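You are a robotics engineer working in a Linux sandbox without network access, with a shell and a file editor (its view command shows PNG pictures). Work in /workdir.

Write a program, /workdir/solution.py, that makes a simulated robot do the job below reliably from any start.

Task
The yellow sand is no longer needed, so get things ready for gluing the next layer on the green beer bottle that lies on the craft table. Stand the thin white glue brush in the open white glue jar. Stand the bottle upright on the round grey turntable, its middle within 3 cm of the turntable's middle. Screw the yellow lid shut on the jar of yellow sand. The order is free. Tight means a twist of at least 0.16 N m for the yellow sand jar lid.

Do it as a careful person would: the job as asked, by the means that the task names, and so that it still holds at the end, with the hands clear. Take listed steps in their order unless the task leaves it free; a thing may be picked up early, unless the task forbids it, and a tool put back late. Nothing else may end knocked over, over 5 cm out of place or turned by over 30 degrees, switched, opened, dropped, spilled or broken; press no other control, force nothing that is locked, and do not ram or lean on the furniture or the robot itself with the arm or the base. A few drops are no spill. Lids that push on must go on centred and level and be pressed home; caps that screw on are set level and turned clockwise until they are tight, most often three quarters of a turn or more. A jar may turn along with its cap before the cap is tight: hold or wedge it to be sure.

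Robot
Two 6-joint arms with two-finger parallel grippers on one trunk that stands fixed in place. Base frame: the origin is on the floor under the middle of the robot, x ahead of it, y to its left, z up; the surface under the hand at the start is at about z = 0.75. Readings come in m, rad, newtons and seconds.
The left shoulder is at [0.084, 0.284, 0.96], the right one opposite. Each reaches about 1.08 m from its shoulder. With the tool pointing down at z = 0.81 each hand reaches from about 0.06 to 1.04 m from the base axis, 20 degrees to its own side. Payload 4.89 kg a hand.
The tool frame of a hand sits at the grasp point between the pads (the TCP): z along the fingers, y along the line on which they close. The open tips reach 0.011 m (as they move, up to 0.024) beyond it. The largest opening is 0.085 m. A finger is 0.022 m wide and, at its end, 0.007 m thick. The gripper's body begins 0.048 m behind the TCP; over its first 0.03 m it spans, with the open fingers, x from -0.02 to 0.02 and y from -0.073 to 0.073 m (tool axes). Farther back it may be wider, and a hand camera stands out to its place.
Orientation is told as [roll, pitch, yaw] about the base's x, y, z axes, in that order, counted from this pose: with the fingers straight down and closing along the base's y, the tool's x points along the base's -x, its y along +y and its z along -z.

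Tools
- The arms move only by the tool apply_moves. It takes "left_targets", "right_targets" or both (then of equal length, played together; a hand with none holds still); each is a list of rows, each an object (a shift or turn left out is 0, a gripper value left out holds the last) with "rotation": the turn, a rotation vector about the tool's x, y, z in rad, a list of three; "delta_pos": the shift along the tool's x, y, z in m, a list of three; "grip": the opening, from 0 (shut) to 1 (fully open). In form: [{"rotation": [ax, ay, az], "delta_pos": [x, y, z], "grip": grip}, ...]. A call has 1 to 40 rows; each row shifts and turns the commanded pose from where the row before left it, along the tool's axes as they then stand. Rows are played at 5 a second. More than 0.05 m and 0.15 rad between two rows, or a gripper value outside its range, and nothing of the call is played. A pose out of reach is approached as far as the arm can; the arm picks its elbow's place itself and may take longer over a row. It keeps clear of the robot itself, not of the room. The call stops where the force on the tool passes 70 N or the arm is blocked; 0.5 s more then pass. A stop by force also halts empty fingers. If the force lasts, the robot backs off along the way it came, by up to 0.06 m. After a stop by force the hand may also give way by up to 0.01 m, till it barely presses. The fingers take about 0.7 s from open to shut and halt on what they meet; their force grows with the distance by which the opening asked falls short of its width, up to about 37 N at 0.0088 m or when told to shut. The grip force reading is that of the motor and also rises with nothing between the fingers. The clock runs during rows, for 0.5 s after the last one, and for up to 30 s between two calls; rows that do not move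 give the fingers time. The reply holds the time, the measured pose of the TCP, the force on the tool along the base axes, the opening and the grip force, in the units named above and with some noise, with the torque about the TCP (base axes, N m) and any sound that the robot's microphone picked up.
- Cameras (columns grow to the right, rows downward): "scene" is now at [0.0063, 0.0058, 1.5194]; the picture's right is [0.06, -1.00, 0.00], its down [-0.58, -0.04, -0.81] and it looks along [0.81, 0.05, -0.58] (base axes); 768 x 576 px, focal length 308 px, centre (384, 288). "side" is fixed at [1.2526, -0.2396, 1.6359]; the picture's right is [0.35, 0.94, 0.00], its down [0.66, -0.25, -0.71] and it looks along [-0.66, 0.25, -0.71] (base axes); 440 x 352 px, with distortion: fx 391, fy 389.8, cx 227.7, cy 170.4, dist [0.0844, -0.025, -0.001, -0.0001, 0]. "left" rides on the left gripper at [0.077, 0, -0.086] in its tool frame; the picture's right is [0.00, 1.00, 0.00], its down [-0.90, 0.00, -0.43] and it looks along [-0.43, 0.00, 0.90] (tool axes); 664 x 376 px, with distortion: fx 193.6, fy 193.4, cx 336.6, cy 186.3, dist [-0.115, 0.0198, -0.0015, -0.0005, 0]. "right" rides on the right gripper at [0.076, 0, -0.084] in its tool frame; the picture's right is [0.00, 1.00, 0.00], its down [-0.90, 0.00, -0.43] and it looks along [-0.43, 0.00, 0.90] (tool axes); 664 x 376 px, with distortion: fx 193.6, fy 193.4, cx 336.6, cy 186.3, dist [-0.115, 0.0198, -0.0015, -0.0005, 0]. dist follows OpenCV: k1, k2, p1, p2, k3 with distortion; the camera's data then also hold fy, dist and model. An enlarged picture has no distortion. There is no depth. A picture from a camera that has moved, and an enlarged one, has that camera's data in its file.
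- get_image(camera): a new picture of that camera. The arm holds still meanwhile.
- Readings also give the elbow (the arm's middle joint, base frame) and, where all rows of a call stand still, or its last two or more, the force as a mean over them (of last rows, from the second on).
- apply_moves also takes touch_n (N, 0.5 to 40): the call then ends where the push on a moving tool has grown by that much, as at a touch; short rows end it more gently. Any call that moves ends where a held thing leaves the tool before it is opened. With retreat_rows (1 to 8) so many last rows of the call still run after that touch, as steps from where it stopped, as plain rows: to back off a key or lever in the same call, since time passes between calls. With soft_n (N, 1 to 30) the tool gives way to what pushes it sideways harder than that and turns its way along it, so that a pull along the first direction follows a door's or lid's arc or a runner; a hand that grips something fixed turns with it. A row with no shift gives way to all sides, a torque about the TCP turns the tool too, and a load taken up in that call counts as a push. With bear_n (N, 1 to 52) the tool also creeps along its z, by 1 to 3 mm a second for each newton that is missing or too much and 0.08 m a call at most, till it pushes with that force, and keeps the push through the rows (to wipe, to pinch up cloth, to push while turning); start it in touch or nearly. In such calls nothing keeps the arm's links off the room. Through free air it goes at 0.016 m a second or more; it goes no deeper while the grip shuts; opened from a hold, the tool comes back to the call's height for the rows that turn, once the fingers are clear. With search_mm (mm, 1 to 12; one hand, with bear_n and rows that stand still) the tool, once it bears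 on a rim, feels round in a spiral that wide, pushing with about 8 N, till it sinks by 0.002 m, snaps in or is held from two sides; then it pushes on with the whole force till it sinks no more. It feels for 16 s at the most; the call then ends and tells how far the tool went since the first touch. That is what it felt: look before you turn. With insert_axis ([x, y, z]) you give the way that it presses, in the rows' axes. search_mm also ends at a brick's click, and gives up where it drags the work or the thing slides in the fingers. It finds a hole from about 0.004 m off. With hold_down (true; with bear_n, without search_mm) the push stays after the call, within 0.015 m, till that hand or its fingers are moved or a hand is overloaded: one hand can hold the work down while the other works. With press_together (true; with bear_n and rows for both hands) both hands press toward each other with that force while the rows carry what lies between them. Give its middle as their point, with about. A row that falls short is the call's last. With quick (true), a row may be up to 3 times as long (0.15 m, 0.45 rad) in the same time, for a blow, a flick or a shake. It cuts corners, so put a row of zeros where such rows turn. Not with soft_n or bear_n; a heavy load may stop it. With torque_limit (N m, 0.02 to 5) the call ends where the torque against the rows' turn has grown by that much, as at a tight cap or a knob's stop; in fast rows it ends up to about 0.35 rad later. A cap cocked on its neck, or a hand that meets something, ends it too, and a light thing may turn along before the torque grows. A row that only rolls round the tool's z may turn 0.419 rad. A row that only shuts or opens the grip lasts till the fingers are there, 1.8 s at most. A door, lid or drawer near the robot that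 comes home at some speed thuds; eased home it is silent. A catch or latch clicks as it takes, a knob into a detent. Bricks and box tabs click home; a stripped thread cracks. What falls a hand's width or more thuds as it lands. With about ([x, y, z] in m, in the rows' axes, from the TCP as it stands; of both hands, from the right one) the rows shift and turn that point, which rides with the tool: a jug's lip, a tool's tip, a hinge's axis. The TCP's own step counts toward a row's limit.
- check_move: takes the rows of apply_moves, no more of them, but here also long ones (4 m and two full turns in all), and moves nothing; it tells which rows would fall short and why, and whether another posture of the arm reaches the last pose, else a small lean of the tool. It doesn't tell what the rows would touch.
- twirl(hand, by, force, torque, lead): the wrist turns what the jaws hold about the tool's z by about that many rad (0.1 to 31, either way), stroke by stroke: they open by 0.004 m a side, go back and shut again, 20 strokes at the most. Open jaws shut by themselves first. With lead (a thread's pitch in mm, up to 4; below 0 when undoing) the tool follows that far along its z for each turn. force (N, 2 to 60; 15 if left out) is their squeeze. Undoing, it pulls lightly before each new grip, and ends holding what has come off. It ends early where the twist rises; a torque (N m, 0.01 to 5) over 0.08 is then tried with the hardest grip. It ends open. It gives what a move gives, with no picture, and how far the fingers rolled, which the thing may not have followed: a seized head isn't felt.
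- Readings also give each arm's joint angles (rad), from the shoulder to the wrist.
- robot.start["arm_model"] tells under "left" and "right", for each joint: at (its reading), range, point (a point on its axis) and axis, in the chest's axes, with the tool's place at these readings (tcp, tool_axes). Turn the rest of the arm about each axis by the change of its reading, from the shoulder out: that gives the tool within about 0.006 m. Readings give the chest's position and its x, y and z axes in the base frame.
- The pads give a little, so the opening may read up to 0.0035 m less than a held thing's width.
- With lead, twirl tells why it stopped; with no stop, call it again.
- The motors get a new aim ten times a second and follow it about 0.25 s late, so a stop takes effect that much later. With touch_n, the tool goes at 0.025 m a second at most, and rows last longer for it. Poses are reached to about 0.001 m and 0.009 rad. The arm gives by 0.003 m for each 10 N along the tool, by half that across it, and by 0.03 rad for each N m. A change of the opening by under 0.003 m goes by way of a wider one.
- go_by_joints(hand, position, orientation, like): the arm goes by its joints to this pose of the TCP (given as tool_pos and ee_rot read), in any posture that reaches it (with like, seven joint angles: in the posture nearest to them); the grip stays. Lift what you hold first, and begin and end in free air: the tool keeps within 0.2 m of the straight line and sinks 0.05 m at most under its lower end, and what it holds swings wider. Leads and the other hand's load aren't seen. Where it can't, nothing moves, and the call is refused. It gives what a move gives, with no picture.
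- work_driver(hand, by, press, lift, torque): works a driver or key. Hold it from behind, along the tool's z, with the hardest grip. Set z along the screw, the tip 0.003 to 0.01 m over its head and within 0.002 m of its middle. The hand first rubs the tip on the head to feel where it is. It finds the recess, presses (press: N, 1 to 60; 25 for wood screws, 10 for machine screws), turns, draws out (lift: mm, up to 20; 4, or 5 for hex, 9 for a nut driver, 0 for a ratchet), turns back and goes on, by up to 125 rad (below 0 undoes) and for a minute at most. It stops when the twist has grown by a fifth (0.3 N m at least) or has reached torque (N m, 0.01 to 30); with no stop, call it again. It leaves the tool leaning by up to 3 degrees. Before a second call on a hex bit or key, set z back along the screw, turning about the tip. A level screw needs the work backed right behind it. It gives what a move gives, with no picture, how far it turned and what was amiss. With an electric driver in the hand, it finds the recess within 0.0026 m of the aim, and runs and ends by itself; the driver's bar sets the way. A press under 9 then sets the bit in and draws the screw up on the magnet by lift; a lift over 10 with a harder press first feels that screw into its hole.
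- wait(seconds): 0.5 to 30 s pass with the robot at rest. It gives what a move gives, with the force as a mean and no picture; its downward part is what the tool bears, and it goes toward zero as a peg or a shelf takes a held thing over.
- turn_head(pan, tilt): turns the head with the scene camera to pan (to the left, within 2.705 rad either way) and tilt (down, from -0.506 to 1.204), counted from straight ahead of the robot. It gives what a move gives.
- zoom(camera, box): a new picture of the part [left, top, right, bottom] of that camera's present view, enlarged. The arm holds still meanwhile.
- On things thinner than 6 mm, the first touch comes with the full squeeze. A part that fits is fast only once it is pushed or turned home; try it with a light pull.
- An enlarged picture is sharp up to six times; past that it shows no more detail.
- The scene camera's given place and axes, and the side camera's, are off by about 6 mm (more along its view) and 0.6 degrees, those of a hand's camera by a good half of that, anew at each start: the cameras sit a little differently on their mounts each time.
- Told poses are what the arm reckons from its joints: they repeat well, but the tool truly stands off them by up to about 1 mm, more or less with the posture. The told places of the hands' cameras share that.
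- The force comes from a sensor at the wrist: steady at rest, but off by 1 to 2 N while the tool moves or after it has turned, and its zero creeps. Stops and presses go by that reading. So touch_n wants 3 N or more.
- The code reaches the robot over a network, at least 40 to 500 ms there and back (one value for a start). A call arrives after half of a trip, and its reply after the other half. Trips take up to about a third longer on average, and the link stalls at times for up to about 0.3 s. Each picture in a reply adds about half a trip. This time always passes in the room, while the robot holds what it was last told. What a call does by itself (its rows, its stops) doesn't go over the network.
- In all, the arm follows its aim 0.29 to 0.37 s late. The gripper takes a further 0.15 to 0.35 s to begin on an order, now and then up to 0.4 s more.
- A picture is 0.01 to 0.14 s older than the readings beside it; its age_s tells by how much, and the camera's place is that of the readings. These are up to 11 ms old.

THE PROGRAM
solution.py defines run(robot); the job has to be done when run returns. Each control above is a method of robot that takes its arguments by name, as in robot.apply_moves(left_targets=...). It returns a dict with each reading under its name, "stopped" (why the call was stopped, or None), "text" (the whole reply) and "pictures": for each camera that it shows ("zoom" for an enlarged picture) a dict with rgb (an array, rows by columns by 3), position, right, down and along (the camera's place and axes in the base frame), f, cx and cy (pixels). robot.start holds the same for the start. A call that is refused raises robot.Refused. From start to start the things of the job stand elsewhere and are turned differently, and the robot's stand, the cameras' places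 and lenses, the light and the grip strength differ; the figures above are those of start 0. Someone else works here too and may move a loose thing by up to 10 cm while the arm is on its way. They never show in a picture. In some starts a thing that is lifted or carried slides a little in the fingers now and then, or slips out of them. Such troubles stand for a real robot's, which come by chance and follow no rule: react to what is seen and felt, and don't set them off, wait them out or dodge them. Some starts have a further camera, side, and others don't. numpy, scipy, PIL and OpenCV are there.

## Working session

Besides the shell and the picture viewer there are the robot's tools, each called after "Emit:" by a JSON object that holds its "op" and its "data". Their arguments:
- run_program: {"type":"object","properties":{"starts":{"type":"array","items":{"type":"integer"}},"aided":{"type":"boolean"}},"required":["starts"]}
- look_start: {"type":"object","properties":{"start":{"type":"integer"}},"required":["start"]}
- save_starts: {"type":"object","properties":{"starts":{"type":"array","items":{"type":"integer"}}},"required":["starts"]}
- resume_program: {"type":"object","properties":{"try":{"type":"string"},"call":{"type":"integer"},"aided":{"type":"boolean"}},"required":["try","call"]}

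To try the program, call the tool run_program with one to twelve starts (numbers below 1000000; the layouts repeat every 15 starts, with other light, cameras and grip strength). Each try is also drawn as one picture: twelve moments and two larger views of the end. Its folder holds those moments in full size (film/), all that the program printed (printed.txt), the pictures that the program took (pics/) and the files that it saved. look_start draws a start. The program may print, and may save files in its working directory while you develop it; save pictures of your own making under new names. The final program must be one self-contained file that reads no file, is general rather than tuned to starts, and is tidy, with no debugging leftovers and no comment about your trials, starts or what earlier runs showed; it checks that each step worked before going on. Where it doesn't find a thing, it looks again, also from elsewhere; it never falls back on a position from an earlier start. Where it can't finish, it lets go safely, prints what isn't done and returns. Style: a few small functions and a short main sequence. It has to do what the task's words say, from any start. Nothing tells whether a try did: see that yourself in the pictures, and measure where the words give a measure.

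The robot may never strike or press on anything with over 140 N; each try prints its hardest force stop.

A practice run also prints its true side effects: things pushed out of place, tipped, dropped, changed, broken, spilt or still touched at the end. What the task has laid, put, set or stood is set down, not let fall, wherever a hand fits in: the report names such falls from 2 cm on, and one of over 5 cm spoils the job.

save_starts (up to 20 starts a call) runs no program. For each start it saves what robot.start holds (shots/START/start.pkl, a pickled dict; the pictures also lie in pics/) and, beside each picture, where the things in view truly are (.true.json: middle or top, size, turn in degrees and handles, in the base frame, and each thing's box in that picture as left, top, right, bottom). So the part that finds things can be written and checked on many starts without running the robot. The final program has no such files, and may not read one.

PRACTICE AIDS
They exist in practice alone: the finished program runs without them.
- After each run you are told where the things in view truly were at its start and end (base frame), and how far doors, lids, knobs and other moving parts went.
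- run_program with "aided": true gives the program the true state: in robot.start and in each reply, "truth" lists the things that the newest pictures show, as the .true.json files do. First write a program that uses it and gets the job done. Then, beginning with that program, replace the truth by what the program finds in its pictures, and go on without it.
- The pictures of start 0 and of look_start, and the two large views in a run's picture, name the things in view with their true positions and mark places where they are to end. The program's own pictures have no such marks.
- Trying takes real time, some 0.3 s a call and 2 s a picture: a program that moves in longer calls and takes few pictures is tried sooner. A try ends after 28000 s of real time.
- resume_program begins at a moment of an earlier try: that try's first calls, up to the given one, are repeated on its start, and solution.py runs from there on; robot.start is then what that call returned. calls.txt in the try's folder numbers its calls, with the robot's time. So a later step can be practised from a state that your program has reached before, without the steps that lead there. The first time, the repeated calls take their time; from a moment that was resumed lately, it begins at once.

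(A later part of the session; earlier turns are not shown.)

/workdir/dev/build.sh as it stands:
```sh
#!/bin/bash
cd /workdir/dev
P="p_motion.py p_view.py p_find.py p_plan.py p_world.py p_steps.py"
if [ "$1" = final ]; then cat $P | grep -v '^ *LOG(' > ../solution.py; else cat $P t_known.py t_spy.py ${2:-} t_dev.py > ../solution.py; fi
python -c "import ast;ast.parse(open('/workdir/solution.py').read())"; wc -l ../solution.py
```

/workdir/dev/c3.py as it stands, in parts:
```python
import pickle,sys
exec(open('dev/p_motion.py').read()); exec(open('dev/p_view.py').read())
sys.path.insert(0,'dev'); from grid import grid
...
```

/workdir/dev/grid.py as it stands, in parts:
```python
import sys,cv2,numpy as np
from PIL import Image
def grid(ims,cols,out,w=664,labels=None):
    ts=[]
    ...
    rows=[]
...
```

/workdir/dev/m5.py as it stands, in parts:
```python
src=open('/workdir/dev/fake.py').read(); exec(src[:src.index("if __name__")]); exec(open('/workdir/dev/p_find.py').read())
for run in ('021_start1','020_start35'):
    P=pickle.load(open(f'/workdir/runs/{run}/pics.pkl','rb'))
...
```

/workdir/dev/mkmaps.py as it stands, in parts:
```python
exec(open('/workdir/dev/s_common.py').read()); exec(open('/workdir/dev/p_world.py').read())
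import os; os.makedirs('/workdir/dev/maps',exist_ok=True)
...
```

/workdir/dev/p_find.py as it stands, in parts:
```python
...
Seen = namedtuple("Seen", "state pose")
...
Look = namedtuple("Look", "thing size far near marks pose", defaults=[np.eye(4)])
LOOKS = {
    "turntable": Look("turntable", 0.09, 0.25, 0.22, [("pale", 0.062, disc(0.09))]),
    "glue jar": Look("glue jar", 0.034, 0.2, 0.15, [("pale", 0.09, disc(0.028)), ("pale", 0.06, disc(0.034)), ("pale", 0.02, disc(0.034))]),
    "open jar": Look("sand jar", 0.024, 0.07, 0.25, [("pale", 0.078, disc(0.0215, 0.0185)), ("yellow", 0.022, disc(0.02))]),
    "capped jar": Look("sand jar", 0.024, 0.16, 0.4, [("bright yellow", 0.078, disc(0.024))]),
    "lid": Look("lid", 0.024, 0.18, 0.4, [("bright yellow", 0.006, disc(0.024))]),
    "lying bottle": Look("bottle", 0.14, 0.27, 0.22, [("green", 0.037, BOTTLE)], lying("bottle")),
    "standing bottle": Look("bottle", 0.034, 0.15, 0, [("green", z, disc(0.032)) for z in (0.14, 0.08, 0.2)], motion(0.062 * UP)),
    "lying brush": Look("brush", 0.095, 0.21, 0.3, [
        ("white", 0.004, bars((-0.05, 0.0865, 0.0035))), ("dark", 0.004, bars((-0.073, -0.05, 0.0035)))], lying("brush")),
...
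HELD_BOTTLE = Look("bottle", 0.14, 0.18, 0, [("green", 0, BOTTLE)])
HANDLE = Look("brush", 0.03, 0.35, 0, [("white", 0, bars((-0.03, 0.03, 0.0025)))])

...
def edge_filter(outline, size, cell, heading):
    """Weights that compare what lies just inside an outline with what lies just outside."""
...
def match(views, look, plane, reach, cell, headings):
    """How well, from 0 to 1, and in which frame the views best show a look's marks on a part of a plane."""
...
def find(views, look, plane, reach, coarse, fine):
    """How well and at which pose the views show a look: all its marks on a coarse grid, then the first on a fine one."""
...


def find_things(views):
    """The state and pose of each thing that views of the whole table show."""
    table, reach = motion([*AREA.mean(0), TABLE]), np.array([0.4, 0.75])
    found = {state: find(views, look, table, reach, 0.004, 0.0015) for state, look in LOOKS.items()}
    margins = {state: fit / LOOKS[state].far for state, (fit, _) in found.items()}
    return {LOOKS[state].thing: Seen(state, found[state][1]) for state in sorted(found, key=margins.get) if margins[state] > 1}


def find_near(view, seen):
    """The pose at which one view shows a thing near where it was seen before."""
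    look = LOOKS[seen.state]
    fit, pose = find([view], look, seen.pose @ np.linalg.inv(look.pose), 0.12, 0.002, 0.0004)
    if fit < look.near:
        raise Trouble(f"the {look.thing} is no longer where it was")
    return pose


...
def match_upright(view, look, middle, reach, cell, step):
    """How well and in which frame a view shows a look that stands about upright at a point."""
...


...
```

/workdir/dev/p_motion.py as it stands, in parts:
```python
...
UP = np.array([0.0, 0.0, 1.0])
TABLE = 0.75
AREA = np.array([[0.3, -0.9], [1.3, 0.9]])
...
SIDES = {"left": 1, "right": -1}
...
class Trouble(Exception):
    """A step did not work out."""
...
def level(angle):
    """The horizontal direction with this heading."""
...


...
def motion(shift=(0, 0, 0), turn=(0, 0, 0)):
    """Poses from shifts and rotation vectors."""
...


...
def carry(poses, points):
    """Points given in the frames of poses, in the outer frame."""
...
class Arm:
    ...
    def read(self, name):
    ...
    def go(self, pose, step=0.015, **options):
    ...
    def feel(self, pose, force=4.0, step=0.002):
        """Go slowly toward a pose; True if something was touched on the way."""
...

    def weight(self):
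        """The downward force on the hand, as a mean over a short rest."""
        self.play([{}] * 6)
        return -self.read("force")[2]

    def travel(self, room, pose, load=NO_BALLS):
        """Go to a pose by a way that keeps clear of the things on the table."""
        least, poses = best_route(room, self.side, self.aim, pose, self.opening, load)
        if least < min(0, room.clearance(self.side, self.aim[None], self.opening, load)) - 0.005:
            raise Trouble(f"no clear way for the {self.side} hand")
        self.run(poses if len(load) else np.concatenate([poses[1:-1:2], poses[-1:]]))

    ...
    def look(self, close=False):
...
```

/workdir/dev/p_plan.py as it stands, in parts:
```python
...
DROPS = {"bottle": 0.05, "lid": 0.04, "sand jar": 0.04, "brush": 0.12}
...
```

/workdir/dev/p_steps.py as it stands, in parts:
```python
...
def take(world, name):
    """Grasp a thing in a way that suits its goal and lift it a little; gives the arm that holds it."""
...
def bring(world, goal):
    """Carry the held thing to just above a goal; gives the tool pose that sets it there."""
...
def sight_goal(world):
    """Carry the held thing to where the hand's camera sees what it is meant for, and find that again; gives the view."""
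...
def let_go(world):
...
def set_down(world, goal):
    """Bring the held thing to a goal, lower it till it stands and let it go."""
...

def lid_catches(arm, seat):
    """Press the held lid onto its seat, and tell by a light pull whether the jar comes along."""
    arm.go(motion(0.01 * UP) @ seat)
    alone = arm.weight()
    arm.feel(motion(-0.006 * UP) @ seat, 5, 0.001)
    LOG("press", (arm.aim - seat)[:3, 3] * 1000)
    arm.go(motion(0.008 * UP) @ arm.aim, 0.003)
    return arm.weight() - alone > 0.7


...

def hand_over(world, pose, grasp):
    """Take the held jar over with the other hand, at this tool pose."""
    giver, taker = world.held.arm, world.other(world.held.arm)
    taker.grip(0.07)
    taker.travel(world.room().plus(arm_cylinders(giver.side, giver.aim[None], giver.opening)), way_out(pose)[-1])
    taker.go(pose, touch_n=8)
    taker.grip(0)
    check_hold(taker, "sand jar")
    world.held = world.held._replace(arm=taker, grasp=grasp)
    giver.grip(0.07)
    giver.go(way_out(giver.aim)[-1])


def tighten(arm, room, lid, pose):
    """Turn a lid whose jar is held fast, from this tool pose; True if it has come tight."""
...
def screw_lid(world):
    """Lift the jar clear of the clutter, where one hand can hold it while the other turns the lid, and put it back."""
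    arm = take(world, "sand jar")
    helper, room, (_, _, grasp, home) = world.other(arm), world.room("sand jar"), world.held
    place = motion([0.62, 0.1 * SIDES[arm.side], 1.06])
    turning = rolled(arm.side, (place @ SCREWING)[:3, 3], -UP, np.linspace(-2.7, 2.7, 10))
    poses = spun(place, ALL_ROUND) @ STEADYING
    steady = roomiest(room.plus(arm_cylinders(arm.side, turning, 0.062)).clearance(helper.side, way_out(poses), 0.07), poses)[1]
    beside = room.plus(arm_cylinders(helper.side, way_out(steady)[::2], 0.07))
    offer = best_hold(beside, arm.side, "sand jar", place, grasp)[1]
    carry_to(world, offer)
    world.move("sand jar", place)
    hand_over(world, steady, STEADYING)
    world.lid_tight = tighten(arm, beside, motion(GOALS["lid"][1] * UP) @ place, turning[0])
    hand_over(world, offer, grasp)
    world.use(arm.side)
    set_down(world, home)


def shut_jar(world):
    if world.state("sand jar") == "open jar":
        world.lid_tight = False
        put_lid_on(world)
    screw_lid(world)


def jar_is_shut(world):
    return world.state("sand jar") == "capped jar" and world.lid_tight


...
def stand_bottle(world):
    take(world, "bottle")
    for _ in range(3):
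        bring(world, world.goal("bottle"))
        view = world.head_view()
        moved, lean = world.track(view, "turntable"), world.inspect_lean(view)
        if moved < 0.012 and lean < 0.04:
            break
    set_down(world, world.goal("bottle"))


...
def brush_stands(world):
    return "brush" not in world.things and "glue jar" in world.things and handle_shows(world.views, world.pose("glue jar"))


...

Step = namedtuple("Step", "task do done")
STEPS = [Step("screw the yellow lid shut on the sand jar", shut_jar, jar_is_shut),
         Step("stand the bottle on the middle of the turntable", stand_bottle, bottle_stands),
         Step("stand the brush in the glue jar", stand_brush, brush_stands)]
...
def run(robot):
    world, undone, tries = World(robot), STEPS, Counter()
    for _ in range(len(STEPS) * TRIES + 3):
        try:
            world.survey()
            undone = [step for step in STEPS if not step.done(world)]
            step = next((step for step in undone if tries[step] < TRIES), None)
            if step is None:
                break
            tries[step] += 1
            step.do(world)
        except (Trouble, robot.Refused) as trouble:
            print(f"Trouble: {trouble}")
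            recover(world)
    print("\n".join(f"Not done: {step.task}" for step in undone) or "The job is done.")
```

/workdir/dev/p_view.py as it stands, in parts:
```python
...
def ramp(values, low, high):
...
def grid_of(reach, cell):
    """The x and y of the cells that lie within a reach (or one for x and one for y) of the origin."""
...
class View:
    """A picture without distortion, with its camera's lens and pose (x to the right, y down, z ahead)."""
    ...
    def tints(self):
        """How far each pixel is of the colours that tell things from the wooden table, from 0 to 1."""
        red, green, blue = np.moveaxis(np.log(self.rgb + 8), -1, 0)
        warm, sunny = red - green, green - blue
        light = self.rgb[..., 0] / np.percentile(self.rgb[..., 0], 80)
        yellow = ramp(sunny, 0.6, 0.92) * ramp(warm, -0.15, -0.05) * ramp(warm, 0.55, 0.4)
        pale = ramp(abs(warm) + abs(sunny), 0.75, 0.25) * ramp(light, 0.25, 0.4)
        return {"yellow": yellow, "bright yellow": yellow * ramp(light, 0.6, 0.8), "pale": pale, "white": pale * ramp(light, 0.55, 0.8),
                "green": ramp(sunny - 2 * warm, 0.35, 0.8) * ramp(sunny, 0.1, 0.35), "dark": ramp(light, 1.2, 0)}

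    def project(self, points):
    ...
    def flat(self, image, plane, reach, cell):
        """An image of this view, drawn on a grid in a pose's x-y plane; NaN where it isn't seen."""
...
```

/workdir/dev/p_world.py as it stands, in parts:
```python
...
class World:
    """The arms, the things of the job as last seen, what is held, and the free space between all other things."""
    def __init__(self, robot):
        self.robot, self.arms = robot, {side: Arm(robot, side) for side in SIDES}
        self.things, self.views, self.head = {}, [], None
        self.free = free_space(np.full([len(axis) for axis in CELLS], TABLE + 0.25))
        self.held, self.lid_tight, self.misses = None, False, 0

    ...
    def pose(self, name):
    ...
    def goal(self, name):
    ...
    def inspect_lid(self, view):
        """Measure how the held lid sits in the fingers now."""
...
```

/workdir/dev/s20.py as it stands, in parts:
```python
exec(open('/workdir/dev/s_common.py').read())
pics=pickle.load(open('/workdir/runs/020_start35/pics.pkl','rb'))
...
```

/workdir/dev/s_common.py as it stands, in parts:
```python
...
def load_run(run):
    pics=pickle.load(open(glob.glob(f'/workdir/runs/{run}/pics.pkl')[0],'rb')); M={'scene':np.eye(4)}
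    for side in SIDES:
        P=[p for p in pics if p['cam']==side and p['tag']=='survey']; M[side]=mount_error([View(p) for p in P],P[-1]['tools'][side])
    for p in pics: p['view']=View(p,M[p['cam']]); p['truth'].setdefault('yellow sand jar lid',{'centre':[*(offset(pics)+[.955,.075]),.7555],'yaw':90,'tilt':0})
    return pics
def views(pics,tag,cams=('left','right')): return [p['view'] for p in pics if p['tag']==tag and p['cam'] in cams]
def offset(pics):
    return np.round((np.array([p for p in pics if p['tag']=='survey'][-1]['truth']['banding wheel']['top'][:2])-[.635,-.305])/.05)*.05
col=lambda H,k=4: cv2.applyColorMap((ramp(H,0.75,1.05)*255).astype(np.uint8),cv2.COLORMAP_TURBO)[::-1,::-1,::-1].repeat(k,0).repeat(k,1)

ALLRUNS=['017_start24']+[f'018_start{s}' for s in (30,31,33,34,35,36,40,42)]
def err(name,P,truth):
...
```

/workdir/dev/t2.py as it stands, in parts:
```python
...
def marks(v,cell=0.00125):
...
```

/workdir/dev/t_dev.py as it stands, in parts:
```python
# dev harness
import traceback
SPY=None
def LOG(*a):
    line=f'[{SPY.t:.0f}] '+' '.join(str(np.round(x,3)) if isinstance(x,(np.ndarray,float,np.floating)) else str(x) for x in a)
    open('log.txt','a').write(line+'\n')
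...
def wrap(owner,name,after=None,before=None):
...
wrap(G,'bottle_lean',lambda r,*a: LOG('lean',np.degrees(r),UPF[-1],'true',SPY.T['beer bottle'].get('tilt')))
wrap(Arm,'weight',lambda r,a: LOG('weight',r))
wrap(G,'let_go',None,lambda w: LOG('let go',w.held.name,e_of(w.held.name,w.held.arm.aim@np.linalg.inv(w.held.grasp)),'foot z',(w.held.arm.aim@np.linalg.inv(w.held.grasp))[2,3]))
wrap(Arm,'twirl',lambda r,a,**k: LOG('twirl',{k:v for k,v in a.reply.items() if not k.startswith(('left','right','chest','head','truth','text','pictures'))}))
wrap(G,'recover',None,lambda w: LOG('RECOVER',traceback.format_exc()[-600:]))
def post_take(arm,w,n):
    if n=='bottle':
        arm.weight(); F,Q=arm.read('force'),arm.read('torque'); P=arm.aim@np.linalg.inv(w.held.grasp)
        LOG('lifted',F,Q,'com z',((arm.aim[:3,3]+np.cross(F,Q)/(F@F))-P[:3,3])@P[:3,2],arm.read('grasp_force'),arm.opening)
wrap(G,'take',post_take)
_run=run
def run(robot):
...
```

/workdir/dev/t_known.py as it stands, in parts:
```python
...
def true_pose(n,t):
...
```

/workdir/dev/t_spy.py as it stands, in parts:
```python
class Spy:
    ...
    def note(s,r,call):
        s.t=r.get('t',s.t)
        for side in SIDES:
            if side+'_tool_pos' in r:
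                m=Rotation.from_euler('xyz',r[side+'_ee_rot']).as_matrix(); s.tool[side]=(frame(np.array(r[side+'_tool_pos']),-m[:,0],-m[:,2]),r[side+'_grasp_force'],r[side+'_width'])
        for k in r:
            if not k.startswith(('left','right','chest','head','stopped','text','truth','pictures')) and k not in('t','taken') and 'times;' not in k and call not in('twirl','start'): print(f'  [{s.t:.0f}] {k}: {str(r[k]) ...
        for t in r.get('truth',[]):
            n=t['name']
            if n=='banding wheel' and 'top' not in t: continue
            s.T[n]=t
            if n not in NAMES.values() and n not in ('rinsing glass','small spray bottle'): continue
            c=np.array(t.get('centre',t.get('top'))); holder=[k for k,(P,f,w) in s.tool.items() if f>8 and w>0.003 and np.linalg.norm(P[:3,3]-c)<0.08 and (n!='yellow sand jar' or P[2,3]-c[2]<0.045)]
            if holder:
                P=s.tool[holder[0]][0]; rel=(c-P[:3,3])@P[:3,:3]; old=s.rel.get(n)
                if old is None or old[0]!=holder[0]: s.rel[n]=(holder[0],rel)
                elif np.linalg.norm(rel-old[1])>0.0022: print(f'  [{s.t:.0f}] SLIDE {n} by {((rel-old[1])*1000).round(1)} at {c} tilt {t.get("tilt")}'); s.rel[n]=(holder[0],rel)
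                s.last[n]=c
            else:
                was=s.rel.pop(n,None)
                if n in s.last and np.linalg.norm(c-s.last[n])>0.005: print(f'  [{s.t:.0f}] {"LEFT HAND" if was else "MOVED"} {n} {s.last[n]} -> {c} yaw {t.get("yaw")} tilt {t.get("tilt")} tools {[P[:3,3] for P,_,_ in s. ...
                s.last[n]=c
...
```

```bash
cd /workdir; python - <<'E'
p='dev/p_steps.py'; s=open(p).read()
old=s[s.index("def lid_catches"):s.index("def hand_over")]
new='''def lid_sinks(world, seat):
    """Press the held lid onto the jar; True if it has sunk over the neck instead of stopping on the rim."""
    arm = world.held.arm
    arm.go(motion(0.01 * UP) @ seat)
    touched = arm.feel(motion(-0.007 * UP) @ seat, 5, 0.001)
    world.inspect_lid(arm.look(close=True))
    LOG("press", touched, (arm.aim - seat)[:3, 3] * 1000, (arm.aim @ np.linalg.inv(world.held.grasp) - world.goal("lid"))[:3, 3] * 1000)
    return touched and (arm.aim @ np.linalg.inv(world.held.grasp) - world.goal("lid"))[2, 3] < 0.002


def put_lid_on(world):
    arm = take(world, "lid")
    for offset in [np.zeros(3), *(0.0013 * level(np.arange(7) * 2.4))]:
        world.inspect_lid(sight_goal(world))
        seat = motion(offset) @ bring(world, world.goal("lid"))
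        if lid_sinks(world, seat):
            let_go(world)
            del world.things["lid"]
            world.things["sand jar"] = Seen("capped jar", world.pose("sand jar"))
            return
        arm.go(motion(DROPS["lid"] * UP) @ seat)
    raise Trouble("the lid does not go onto the jar")


'''
s=s.replace(old,new); open(p,'w').write(s)
p='dev/p_motion.py'; s=open(p).read()
old=s[s.index("    def weight(self):"):s.index("    def travel(")]
s=s.replace(old,''); open(p,'w').write(s)
p='dev/t_dev.py'; s=open(p).read()
s=s.replace("wrap(Arm,'weight',lambda r,a: LOG('weight',r))\n","")
s=s[:s.index("def post_take")]+s[s.index("_run=run"):]
open(p,'w').write(s)
p='dev/s_common.py'; s=open(p).read()
s=s.replace("M={'scene':np.eye(4)}\n","M={'scene':np.eye(4)}\n    for p in pics:\n        if p['rgb'].ndim<3: p['rgb']=cv2.imdecode(p['rgb'],1)\n")
s=s.replace("for s in (30,31,33,34,35,36,40,42)]","for s in (30,31,33,34,35,36,40,42)]+['021_start1']+[f'022_start{s}' for s in (45,49,54,57)]")
open(p,'w').write(s)
E
cat > dev/m6.py <<'E'
exec(open('/workdir/dev/s_common.py').read())
def samples(vs,pts):
    R=[]
    for v in vs:
        q=carry(np.linalg.inv(v.pose),pts); u=v.project(pts); ok=(q[:,2]>0.05)&(u[:,0]>30)&(u[:,0]<630)&(u[:,1]>10)&(u[:,1]<230)
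        if ok.any():
            c=v.rgb[u[ok,1].round().astype(int),u[ok,0].round().astype(int)]; L=np.log(c+8)
            R.append(np.c_[L[:,0]-L[:,1],L[:,1]-L[:,2],c[:,0]/np.percentile(v.rgb[...,0],80),c])
    return np.median(np.concatenate(R),0) if R else np.zeros(6)
f=lambda m: f'{m[0]:.2f} {m[1]:.2f} {m[2]:.2f} ({m[3]:.0f},{m[4]:.0f},{m[5]:.0f})'
for run in ALLRUNS:
    pics=load_run(run); d=offset(pics); T=[p for p in pics if p['tag']=='survey'][-1]['truth']
    for cam in SIDES:
        vs=views(pics,'survey',(cam,)); g=np.array([(x,y,0) for x in (-.008,0,.008) for y in (-.008,0,.008)])
        print(run[4:],cam[0],'table',f(samples(vs,g*3+[1.05+d[0],0.2+d[1],.75])),'| lid',f(samples(vs,g+[.955+d[0],.075+d[1],.759])),'| plate',f(samples(vs,g*3+[.846+d[0],.343+d[1],.757])),'| tt',f(samples(vs,g*4+[.635+d[0],-.305+d[1],.812])))
E
python dev/m6.py
```

```text
start24 l table 0.24 0.53 1.04 (254,196,112) | lid 0.16 1.26 1.04 (255,215,54) | plate 0.06 0.02 1.01 (249,232,228) | tt 0.15 0.19 0.63 (157,133,109)
start24 r table 0.24 0.50 1.02 (250,194,115) | lid 0.17 1.16 1.05 (251,208,60) | plate 0.04 -0.01 1.03 (242,234,237) | tt 0.05 0.04 0.88 (208,198,189)
start30 l table 0.22 0.47 1.00 (254,201,122) | lid 0.12 0.99 1.00 (254,224,78) | plate 0.07 0.02 1.00 (254,237,232) | tt 0.17 0.14 0.72 (175,144,123)
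start30 r table 0.20 0.43 1.02 (253,206,132) | lid 0.11 0.83 1.02 (253,225,95) | plate 0.04 -0.02 1.02 (252,242,245) | tt 0.04 0.02 0.97 (232,224,220)
start31 l table 0.27 0.53 1.04 (241,182,104) | lid 0.20 1.26 1.07 (250,203,52) | plate 0.06 -0.01 1.00 (233,220,222) | tt 0.14 0.15 0.67 (156,133,114)
start31 r table 0.29 0.53 1.01 (235,172,97) | lid 0.21 1.12 1.03 (246,194,62) | plate 0.08 0.01 1.03 (236,216,214) | tt 0.11 0.08 0.88 (200,181,168)
start33 l table 0.27 0.53 1.04 (235,177,101) | lid 0.20 1.28 1.08 (242,195,49) | plate 0.06 -0.00 1.00 (220,207,208) | tt 0.13 0.14 0.67 (139,118,102)
start33 r table 0.29 0.53 1.01 (254,189,107) | lid 0.21 1.11 1.02 (255,205,62) | plate 0.09 0.01 1.02 (253,232,230) | tt 0.10 0.05 0.97 (243,222,210)
start34 l table 0.24 0.48 1.01 (250,194,116) | lid 0.16 1.05 1.04 (252,212,69) | plate 0.05 -0.02 1.00 (237,225,229) | tt 0.12 0.12 0.69 (157,135,118)
start34 r table 0.24 0.48 1.04 (242,188,114) | lid 0.15 0.96 1.05 (242,208,76) | plate 0.05 0.00 1.02 (237,227,227) | tt 0.06 0.05 0.94 (220,206,196)
start35 l table 0.18 0.48 1.00 (254,208,126) | lid 0.09 1.31 1.01 (255,232,56) | plate 0.03 -0.03 1.00 (247,239,248) | tt 0.09 0.09 0.69 (167,149,135)
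start35 r table 0.22 0.46 1.05 (232,186,116) | lid 0.15 1.06 1.08 (240,208,69) | plate 0.00 -0.05 1.04 (224,223,235) | tt 0.00 0.00 0.98 (210,210,214)
start36 l table 0.24 0.47 1.04 (222,174,105) | lid 0.16 1.15 1.06 (223,188,53) | plate 0.05 -0.02 1.01 (214,202,207) | tt 0.12 0.11 0.66 (141,123,108)
start36 r table 0.20 0.49 1.01 (254,206,124) | lid 0.12 1.02 1.03 (252,222,74) | plate 0.02 0.00 1.03 (245,240,240) | tt 0.02 0.05 0.91 (214,209,199)
start40 l table 0.17 0.43 1.00 (254,214,136) | lid 0.09 0.83 1.01 (252,230,97) | plate 0.03 -0.00 1.00 (248,238,239) | tt 0.14 0.14 0.74 (185,158,137)
start40 r table 0.17 0.43 1.00 (254,213,136) | lid 0.08 0.75 1.00 (255,235,110) | plate 0.00 0.00 1.00 (254,254,254) | tt 0.06 0.06 1.00 (252,235,222)
start42 l table 0.25 0.49 1.04 (228,177,105) | lid 0.18 1.19 1.06 (234,196,54) | plate 0.05 -0.02 1.00 (226,216,222) | tt 0.13 0.14 0.65 (146,126,108)
start42 r table 0.28 0.53 1.06 (230,172,99) | lid 0.20 1.07 1.08 (234,191,60) | plate 0.07 0.02 1.04 (225,210,206) | tt 0.10 0.09 0.82 (184,165,148)
start1 l table 0.32 0.54 1.05 (230,166,93) | lid 0.25 1.26 1.09 (234,182,46) | plate 0.11 0.01 1.00 (214,192,190) | tt 0.19 0.15 0.67 (139,113,95)
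start1 r table 0.29 0.54 1.08 (232,172,97) | lid 0.20 1.11 1.10 (238,190,63) | plate 0.07 0.02 1.04 (226,212,208) | tt 0.09 0.07 0.84 (188,174,160)
start45 l table 0.27 0.54 1.02 (243,184,104) | lid 0.20 1.26 1.05 (254,207,53) | plate 0.06 0.02 0.98 (236,222,218) | tt 0.13 0.16 0.71 (166,143,120)
start45 r table 0.27 0.53 1.04 (229,174,98) | lid 0.19 1.07 1.07 (236,194,62) | plate 0.06 0.01 1.02 (223,211,209) | tt 0.06 0.06 0.95 (200,190,178)
start49 l table 0.14 0.41 1.00 (252,218,143) | lid 0.06 0.75 1.00 (254,237,108) | plate 0.01 0.00 1.00 (254,251,252) | tt 0.13 0.13 0.74 (185,161,141)
start49 r table 0.12 0.37 1.00 (252,222,151) | lid 0.03 0.65 1.00 (253,238,122) | plate 0.00 -0.00 1.01 (252,253,254) | tt 0.04 0.03 0.95 (236,226,216)
start54 l table 0.29 0.56 1.06 (234,173,96) | lid 0.22 1.46 1.10 (236,189,39) | plate 0.07 0.01 1.02 (230,214,213) | tt 0.15 0.16 0.66 (136,116,98)
start54 r table 0.34 0.58 1.05 (237,166,89) | lid 0.26 1.28 1.09 (247,188,49) | plate 0.11 0.04 1.04 (234,209,202) | tt 0.13 0.10 0.85 (184,161,145)
start57 l table 0.26 0.50 1.03 (253,193,114) | lid 0.16 1.27 1.05 (255,215,55) | plate 0.06 -0.01 1.01 (242,228,230) | tt 0.14 0.13 0.66 (155,134,115)
start57 r table 0.24 0.49 1.05 (243,191,114) | lid 0.15 1.06 1.06 (250,214,69) | plate 0.03 -0.02 1.03 (244,238,242) | tt 0.04 0.04 0.86 (201,186,178)
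```

```bash
cd /workdir; cat > dev/m7.py <<'E'
exec(open('/workdir/dev/s_common.py').read())
def wood(v):
    L=np.log(v.rgb+8); sunny=L[...,1]-L[...,2]; light=v.rgb[...,0]/np.percentile(v.rgb[...,0],80); m=(light>0.85)&(sunny>0.25)
    return np.median(sunny[m]),m.mean()
for run in ['018_start40','021_start1','022_start49','022_start54','022_start57']:
    pics=load_run(run)
    for cam in SIDES:
        W=np.array([wood(v) for v in views(pics,'survey',(cam,))]); print(run,cam,W[:,0].min().round(2),W[:,0].max().round(2),W[:,1].min().round(2),'close',' '.join('%.2f/%.2f'%wood(p['view']) for p in pics if p['cam']==cam and not p['tag'].startswith('survey')))
    print('scene',' '.join('%.2f/%.2f'%wood(p['view']) for p in pics if p['cam']=='scene'))
E
python dev/m7.py
```

```text
018_start40 left 0.44 0.46 0.22 close 0.55/0.79 0.56/0.81 0.56/0.69 0.56/0.70 0.55/0.72 0.56/0.21 0.56/0.37 0.44/0.33 0.44/0.30 0.44/0.22
018_start40 right 0.45 0.5 0.26 close 0.48/0.38 0.48/0.33
scene 0.31/0.39 0.58/0.39 0.54/0.24 0.58/0.29
021_start1 left 0.55 0.56 0.22 close 0.59/0.73 0.59/0.62 0.60/0.59 0.58/0.28 0.54/0.36 0.54/0.18
021_start1 right 0.53 0.57 0.26 close 0.54/0.33
scene 0.31/0.36 0.31/0.36 0.31/0.33 0.31/0.36 0.31/0.36
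022_start49 left 0.4 0.44 0.25 close 0.55/0.81 0.53/0.69 0.53/0.70 0.55/0.78 0.54/0.29 0.51/0.36 0.48/0.16
022_start49 right 0.39 0.44 0.27 close 0.39/0.37
scene 0.30/0.33 0.30/0.33 0.30/0.34 0.30/0.29 0.30/0.34 0.30/0.33 0.30/0.34
022_start54 left 0.54 0.57 0.21 close 0.58/0.73 0.58/0.55 0.57/0.50 0.57/0.23 0.56/0.32 0.54/0.22
022_start54 right 0.57 0.61 0.23 close 0.60/0.32
scene 0.31/0.38 0.31/0.38 0.31/0.32 0.31/0.38 0.31/0.38
022_start57 left 0.52 0.53 0.21 close 0.51/0.33 0.52/0.15
022_start57 right 0.49 0.53 0.26 close 0.54/0.65 0.54/0.66 0.54/0.67 0.54/0.68 0.55/0.32 0.50/0.34
scene 0.29/0.27 0.29/0.27 0.29/0.27 0.29/0.24 0.30/0.27 0.30/0.27
```

```bash
cd /workdir; python - <<'E'
p='dev/p_view.py'; s=open(p).read()
s=s.replace('''        yellow = ramp(sunny, 0.6, 0.92) *''','''        wood = min(np.median(np.append(sunny[(light > 0.85) & (sunny > 0.25)], 0.5)), 0.5)
        yellow = ramp(sunny / wood, 1.2, 1.84) *''')
open(p,'w').write(s)
p='dev/p_find.py'; s=open(p).read()
old=s[s.index("    margins = {"):s.index("def find_near")]
new='''    return {LOOKS[state].thing: Seen(state, pose)
            for state, (fit, pose) in sorted(found.items(), key=lambda item: item[1][0]) if fit > LOOKS[state].far}


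'''
s=s.replace(old,new); open(p,'w').write(s)
E
cat > dev/m8.py <<'E'
exec(open('/workdir/dev/s_common.py').read())
for run in ALLRUNS[int(sys.argv[1])::2]:
    pics=load_run(run); tags=sorted({p['tag'] for p in pics if p['tag'].startswith('survey')})
    for tag in sorted({tags[0],tags[-1]}):
        vs=views(pics,tag); table, reach = motion([*AREA.mean(0), TABLE]), np.array([0.4, 0.75])
        T=[p for p in pics if p['tag']==tag][-1]['truth']
        R={s:find(vs,LOOKS[s],table,reach,0.004,0.0015) for s in ('open jar','capped jar','lid','lying brush')}
        H=[match_upright(v, HANDLE, true_pose('glue jar',T['glue jar'])[:3, 3] + 0.14 * UP, (0.004, 0.036), 0.0015, 3)[0] for v in vs]
        print(run[4:],tag,' '.join(f'{s}={r[0]*100:.0f}' for s,r in R.items()),R['lying brush'][1][:2,3]-offset(pics),'handle %.2f %.2f %.2f'%tuple(np.mean(sorted(H)[-k:]) for k in (3,5,10)),flush=True)
E
export OMP_NUM_THREADS=1; python dev/m8.py 0 > /tmp/a.txt 2>&1 & python dev/m8.py 1 > /tmp/b.txt 2>&1; wait; cat /tmp/a.txt /tmp/b.txt | sort -k2,2 -k1,1
```

```text
start1 survey open jar=24 capped jar=6 lid=53 lying brush=33 [0.658 0.35 ] handle 0.28 0.25 0.19
start24 survey open jar=25 capped jar=7 lid=48 lying brush=32 [0.641 0.534] handle 0.26 0.24 0.20
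start30 survey open jar=13 capped jar=6 lid=49 lying brush=36 [0.663 0.345] handle 0.29 0.25 0.19
start31 survey open jar=24 capped jar=6 lid=54 lying brush=28 [0.66  0.347] handle 0.31 0.27 0.20
start33 survey open jar=24 capped jar=5 lid=51 lying brush=30 [0.662 0.348] handle 0.27 0.26 0.20
start34 survey open jar=31 capped jar=6 lid=52 lying brush=34 [0.663 0.342] handle 0.30 0.27 0.20
start35 survey open jar=23 capped jar=6 lid=55 lying brush=28 [0.662 0.345] handle 0.29 0.27 0.21
start36 survey open jar=23 capped jar=6 lid=59 lying brush=35 [0.66  0.344] handle 0.26 0.24 0.19
start40 survey open jar=18 capped jar=6 lid=42 lying brush=28 [0.666 0.346] handle 0.29 0.27 0.20
start42 survey open jar=26 capped jar=5 lid=54 lying brush=46 [0.633 0.479] handle 0.30 0.25 0.19
start45 survey open jar=18 capped jar=6 lid=47 lying brush=33 [0.658 0.345] handle 0.27 0.23 0.18
start49 survey open jar=25 capped jar=7 lid=42 lying brush=31 [0.661 0.347] handle 0.31 0.28 0.21
start54 survey open jar=36 capped jar=6 lid=45 lying brush=23 [0.641 0.532] handle 0.24 0.23 0.20
start57 survey open jar=28 capped jar=6 lid=51 lying brush=44 [0.635 0.483] handle 0.30 0.25 0.20
start1 survey4 open jar=3 capped jar=48 lid=8 lying brush=14 [0.552 0.292] handle 0.41 0.39 0.32
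start54 survey4 open jar=4 capped jar=61 lid=9 lying brush=13 [0.596 0.272] handle 0.42 0.40 0.36
start45 survey5 open jar=4 capped jar=51 lid=8 lying brush=14 [0.546 0.285] handle 0.46 0.42 0.33
start49 survey5 open jar=4 capped jar=37 lid=12 lying brush=13 [ 0.479 -0.283] handle 0.49 0.43 0.36
start57 survey5 open jar=3 capped jar=51 lid=6 lying brush=17 [0.546 0.285] handle 0.44 0.41 0.36
```

```bash
cd /workdir; cat > dev/m9.py <<'E'
exec(open('/workdir/dev/s_common.py').read())
rows=[]
for run in ['022_start54','017_start24','018_start31','018_start40']:
    pics=load_run(run); vs=views(pics,'survey'); T=[p for p in pics if p['tag']=='survey'][-1]['truth']
    look=LOOKS['lying brush']; plane=true_pose('brush',T['glue brush'])@np.linalg.inv(look.pose)
    P=plane@motion(0.004*UP); row=[]
    row.append(np.nanmean([v.flat(v.rgb,P,np.array([0.12,0.04]),0.0007) for v in vs],0))
    for t in ('white','dark','pale'): row.append(np.dstack([np.nanmean([v.flat(v.tints[t],P,np.array([0.12,0.04]),0.0007) for v in vs],0)*255]*3))
    rows.append(np.hstack(row))
    for cell in (0.004,0.003,0.002):
        print(run,cell,[round(float(match(vs,look._replace(marks=m),plane,0.012,cell,np.radians([-3,0,3]))[0]),2) for m in (look.marks,look.marks[:1],look.marks[1:])],end=' ')
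    print()
cv2.imwrite('/workdir/out/m9.png',np.nan_to_num(np.vstack(rows))[...,::-1].astype(np.uint8))
E
python dev/m9.py
```

```text
022_start54 0.004 [0.28, 0.39, 0.21] 022_start54 0.003 [0.22, 0.29, 0.17] 022_start54 0.002 [0.2, 0.25, 0.15] 
017_start24 0.004 [0.41, 0.61, 0.27] 017_start24 0.003 [0.31, 0.44, 0.22] 017_start24 0.002 [0.27, 0.38, 0.19] 
018_start31 0.004 [0.37, 0.54, 0.26] 018_start31 0.003 [0.29, 0.41, 0.21] 018_start31 0.002 [0.26, 0.35, 0.19] 
018_start40 0.004 [0.34, 0.52, 0.23] 018_start40 0.003 [0.3, 0.44, 0.2] 018_start40 0.002 [0.27, 0.39, 0.18] 
```

View /workdir/out/m9.png

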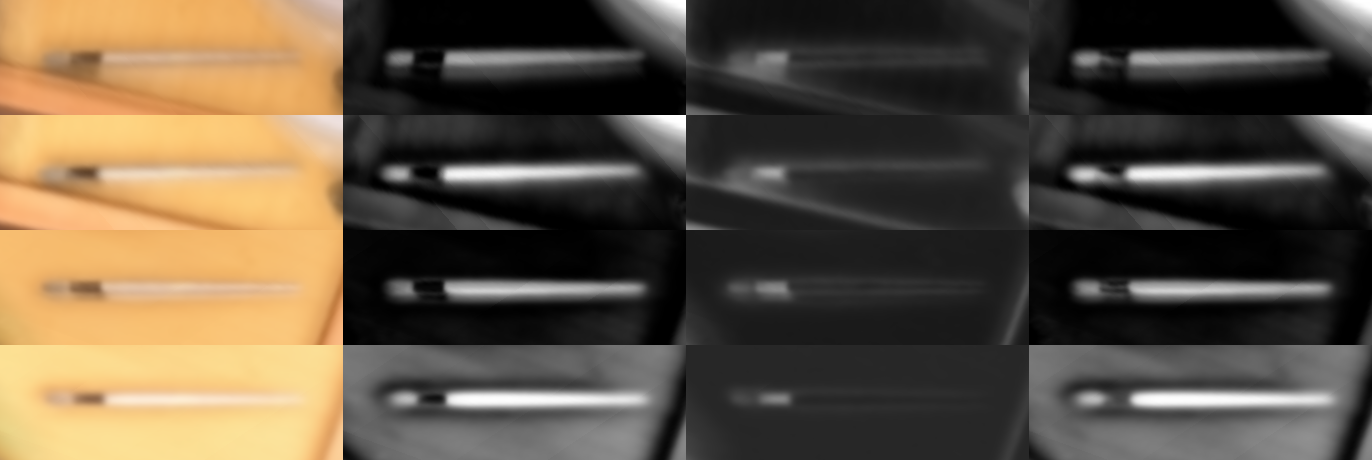

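```bash
cd /workdir; python - <<'E'
p='dev/p_steps.py'; s=open(p).read()
s=s.replace('''    world.lid_tight = tighten(arm,''','''    tight = tighten(arm,''')
s=s.replace('''    set_down(world, home)

''','''    set_down(world, home)
    if not tight:
        raise Trouble("the lid has not come tight")

''')
s=s.replace("        world.lid_tight = False\n","")
s=s.replace('''== "capped jar" and world.lid_tight''','''== "capped jar"''')
s=s.replace('''    return "brush" not in world.things and "glue jar" in world.things and''','''    return "glue jar" in world.things and''')
s=s.replace('"task do done"','"task do shows"')
s=s.replace("world, undone, tries = World(robot), STEPS, Counter()","world, tries, carried_out, undone = World(robot), Counter(), set(), STEPS")
s=s.replace("if not step.done(world)]","if not (step in carried_out and step.shows(world))]")
s=s.replace("            step.do(world)\n","            step.do(world)\n            carried_out.add(step)\n")
open(p,'w').write(s)
p='dev/p_world.py'; s=open(p).read()
s=s.replace("self.held, self.lid_tight, self.misses = None, False, 0","self.held, self.misses = None, 0")
open(p,'w').write(s)
p='dev/p_find.py'; s=open(p).read()
s=s.replace('Look("brush", 0.095, 0.21, 0.3','Look("brush", 0.095, 0.17, 0.3').replace('Look("brush", 0.03, 0.35, 0','Look("brush", 0.03, 0.32, 0').replace('Look("lid", 0.024, 0.18,','Look("lid", 0.024, 0.2,')
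open(p,'w').write(s)
E
cat > dev/m10.py <<'E'
exec(open('/workdir/dev/s_common.py').read())
rows=[]
for run in ['020_start35']+ALLRUNS[-5:]:
    pics=pickle.load(open(f'/workdir/runs/{run}/pics.pkl','rb'))
    p=[p for p in pics if p['tag']=='close' and p['cam']=='scene'][0]; p['rgb']=cv2.imdecode(p['rgb'],1); v=View(p)
    look=LOOKS['turntable']; P=true_pose('turntable',p['truth']['banding wheel'])@motion(0.062*UP); cell=0.002
    layer=np.nan_to_num(v.flat(v.tints['pale'],P,0.24,cell)); F=cv2.filter2D(layer,-1,edge_filter(look.marks[0][2],0.09,cell,0))
    x,y=grid_of(0.24,cell); m=(np.maximum(abs(x),abs(y))<=0.12); far=m&(np.hypot(x,y)>0.045)
    i=np.argmax(F*far); print(run,F[m].max().round(2),F[far].max().round(2),x.flat[i].round(2),y.flat[i].round(2))
    rows.append(np.vstack([np.nan_to_num(v.flat(v.rgb,P,0.24,cell))[...,::-1],np.dstack([layer*255]*3)]))
cv2.imwrite('/workdir/out/m10.png',np.hstack(rows).astype(np.uint8))
E
python dev/m10.py
```

```text
020_start35 0.29 0.09 0.09 0.0
021_start1 0.23 0.1 0.05 -0.1
022_start45 0.26 0.12 0.09 0.0
022_start49 0.23 0.1 0.07 -0.01
022_start54 0.2 0.1 0.1 -0.01
022_start57 0.24 0.1 0.07 -0.01
```

View /workdir/out/m10.png

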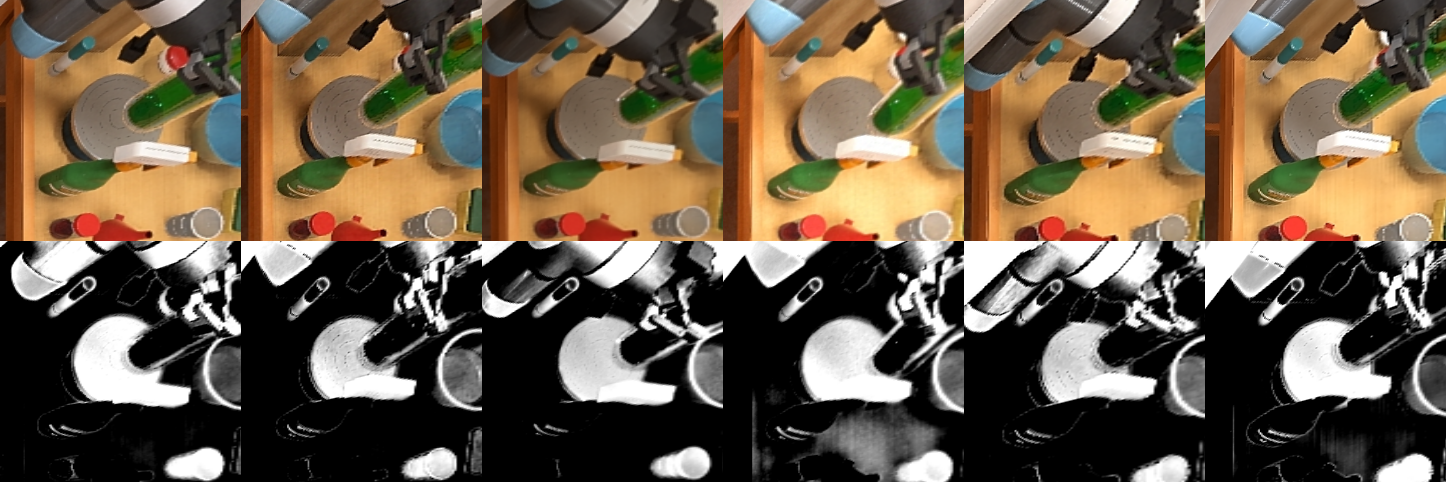

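```bash
cd /workdir; sed -i 's/Look("turntable", 0.09, 0.25, 0.22,/Look("turntable", 0.09, 0.25, 0.15,/' dev/p_find.py; python - <<'E'
p='dev/t_spy.py'; s=open(p).read()
s=s.replace("print(f'  [","LOG(f'  [")
s=s.replace("""tools {[P[:3,3] for P,_,_ in s.tool.values()]}')""","""tools {[P[:3,3].round(2).tolist() for P,_,_ in s.tool.values()]}')""")
open(p,'w').write(s)
p='dev/t_dev.py'; s=open(p).read()
s=s.replace("line=f'[{SPY.t:.0f}] '","line=f'[{SPY.t if SPY else 0:.0f}] '").replace("traceback.format_exc()[-600:])","str(sys.exc_info()[1]),[f.name for f in traceback.extract_tb(sys.exc_info()[2]) if f.name!='g'])").replace("import traceback","import traceback, sys")
open(p,'w').write(s)
E
cat > dev/lg.sh <<'E'
#!/bin/bash
for r in "$@"; do echo == $r; grep -e MOVED -e SLIDE -e LEFT -e RECOVER -e press -e twirl -e lean -e 'let go' -e sound -e handle -e 'moved 0.0[1-9]' -e 'moved 0.1' $r/log.txt | sed -e 's/^\[[0-9]*\]   //' -e "s/{'stopped': 'the twist at the wrist//" -e 's/  */ /g' | cut -c1-170; done
E
chmod +x dev/lg.sh; dev/build.sh
```

```text
1077 ../solution.py
```

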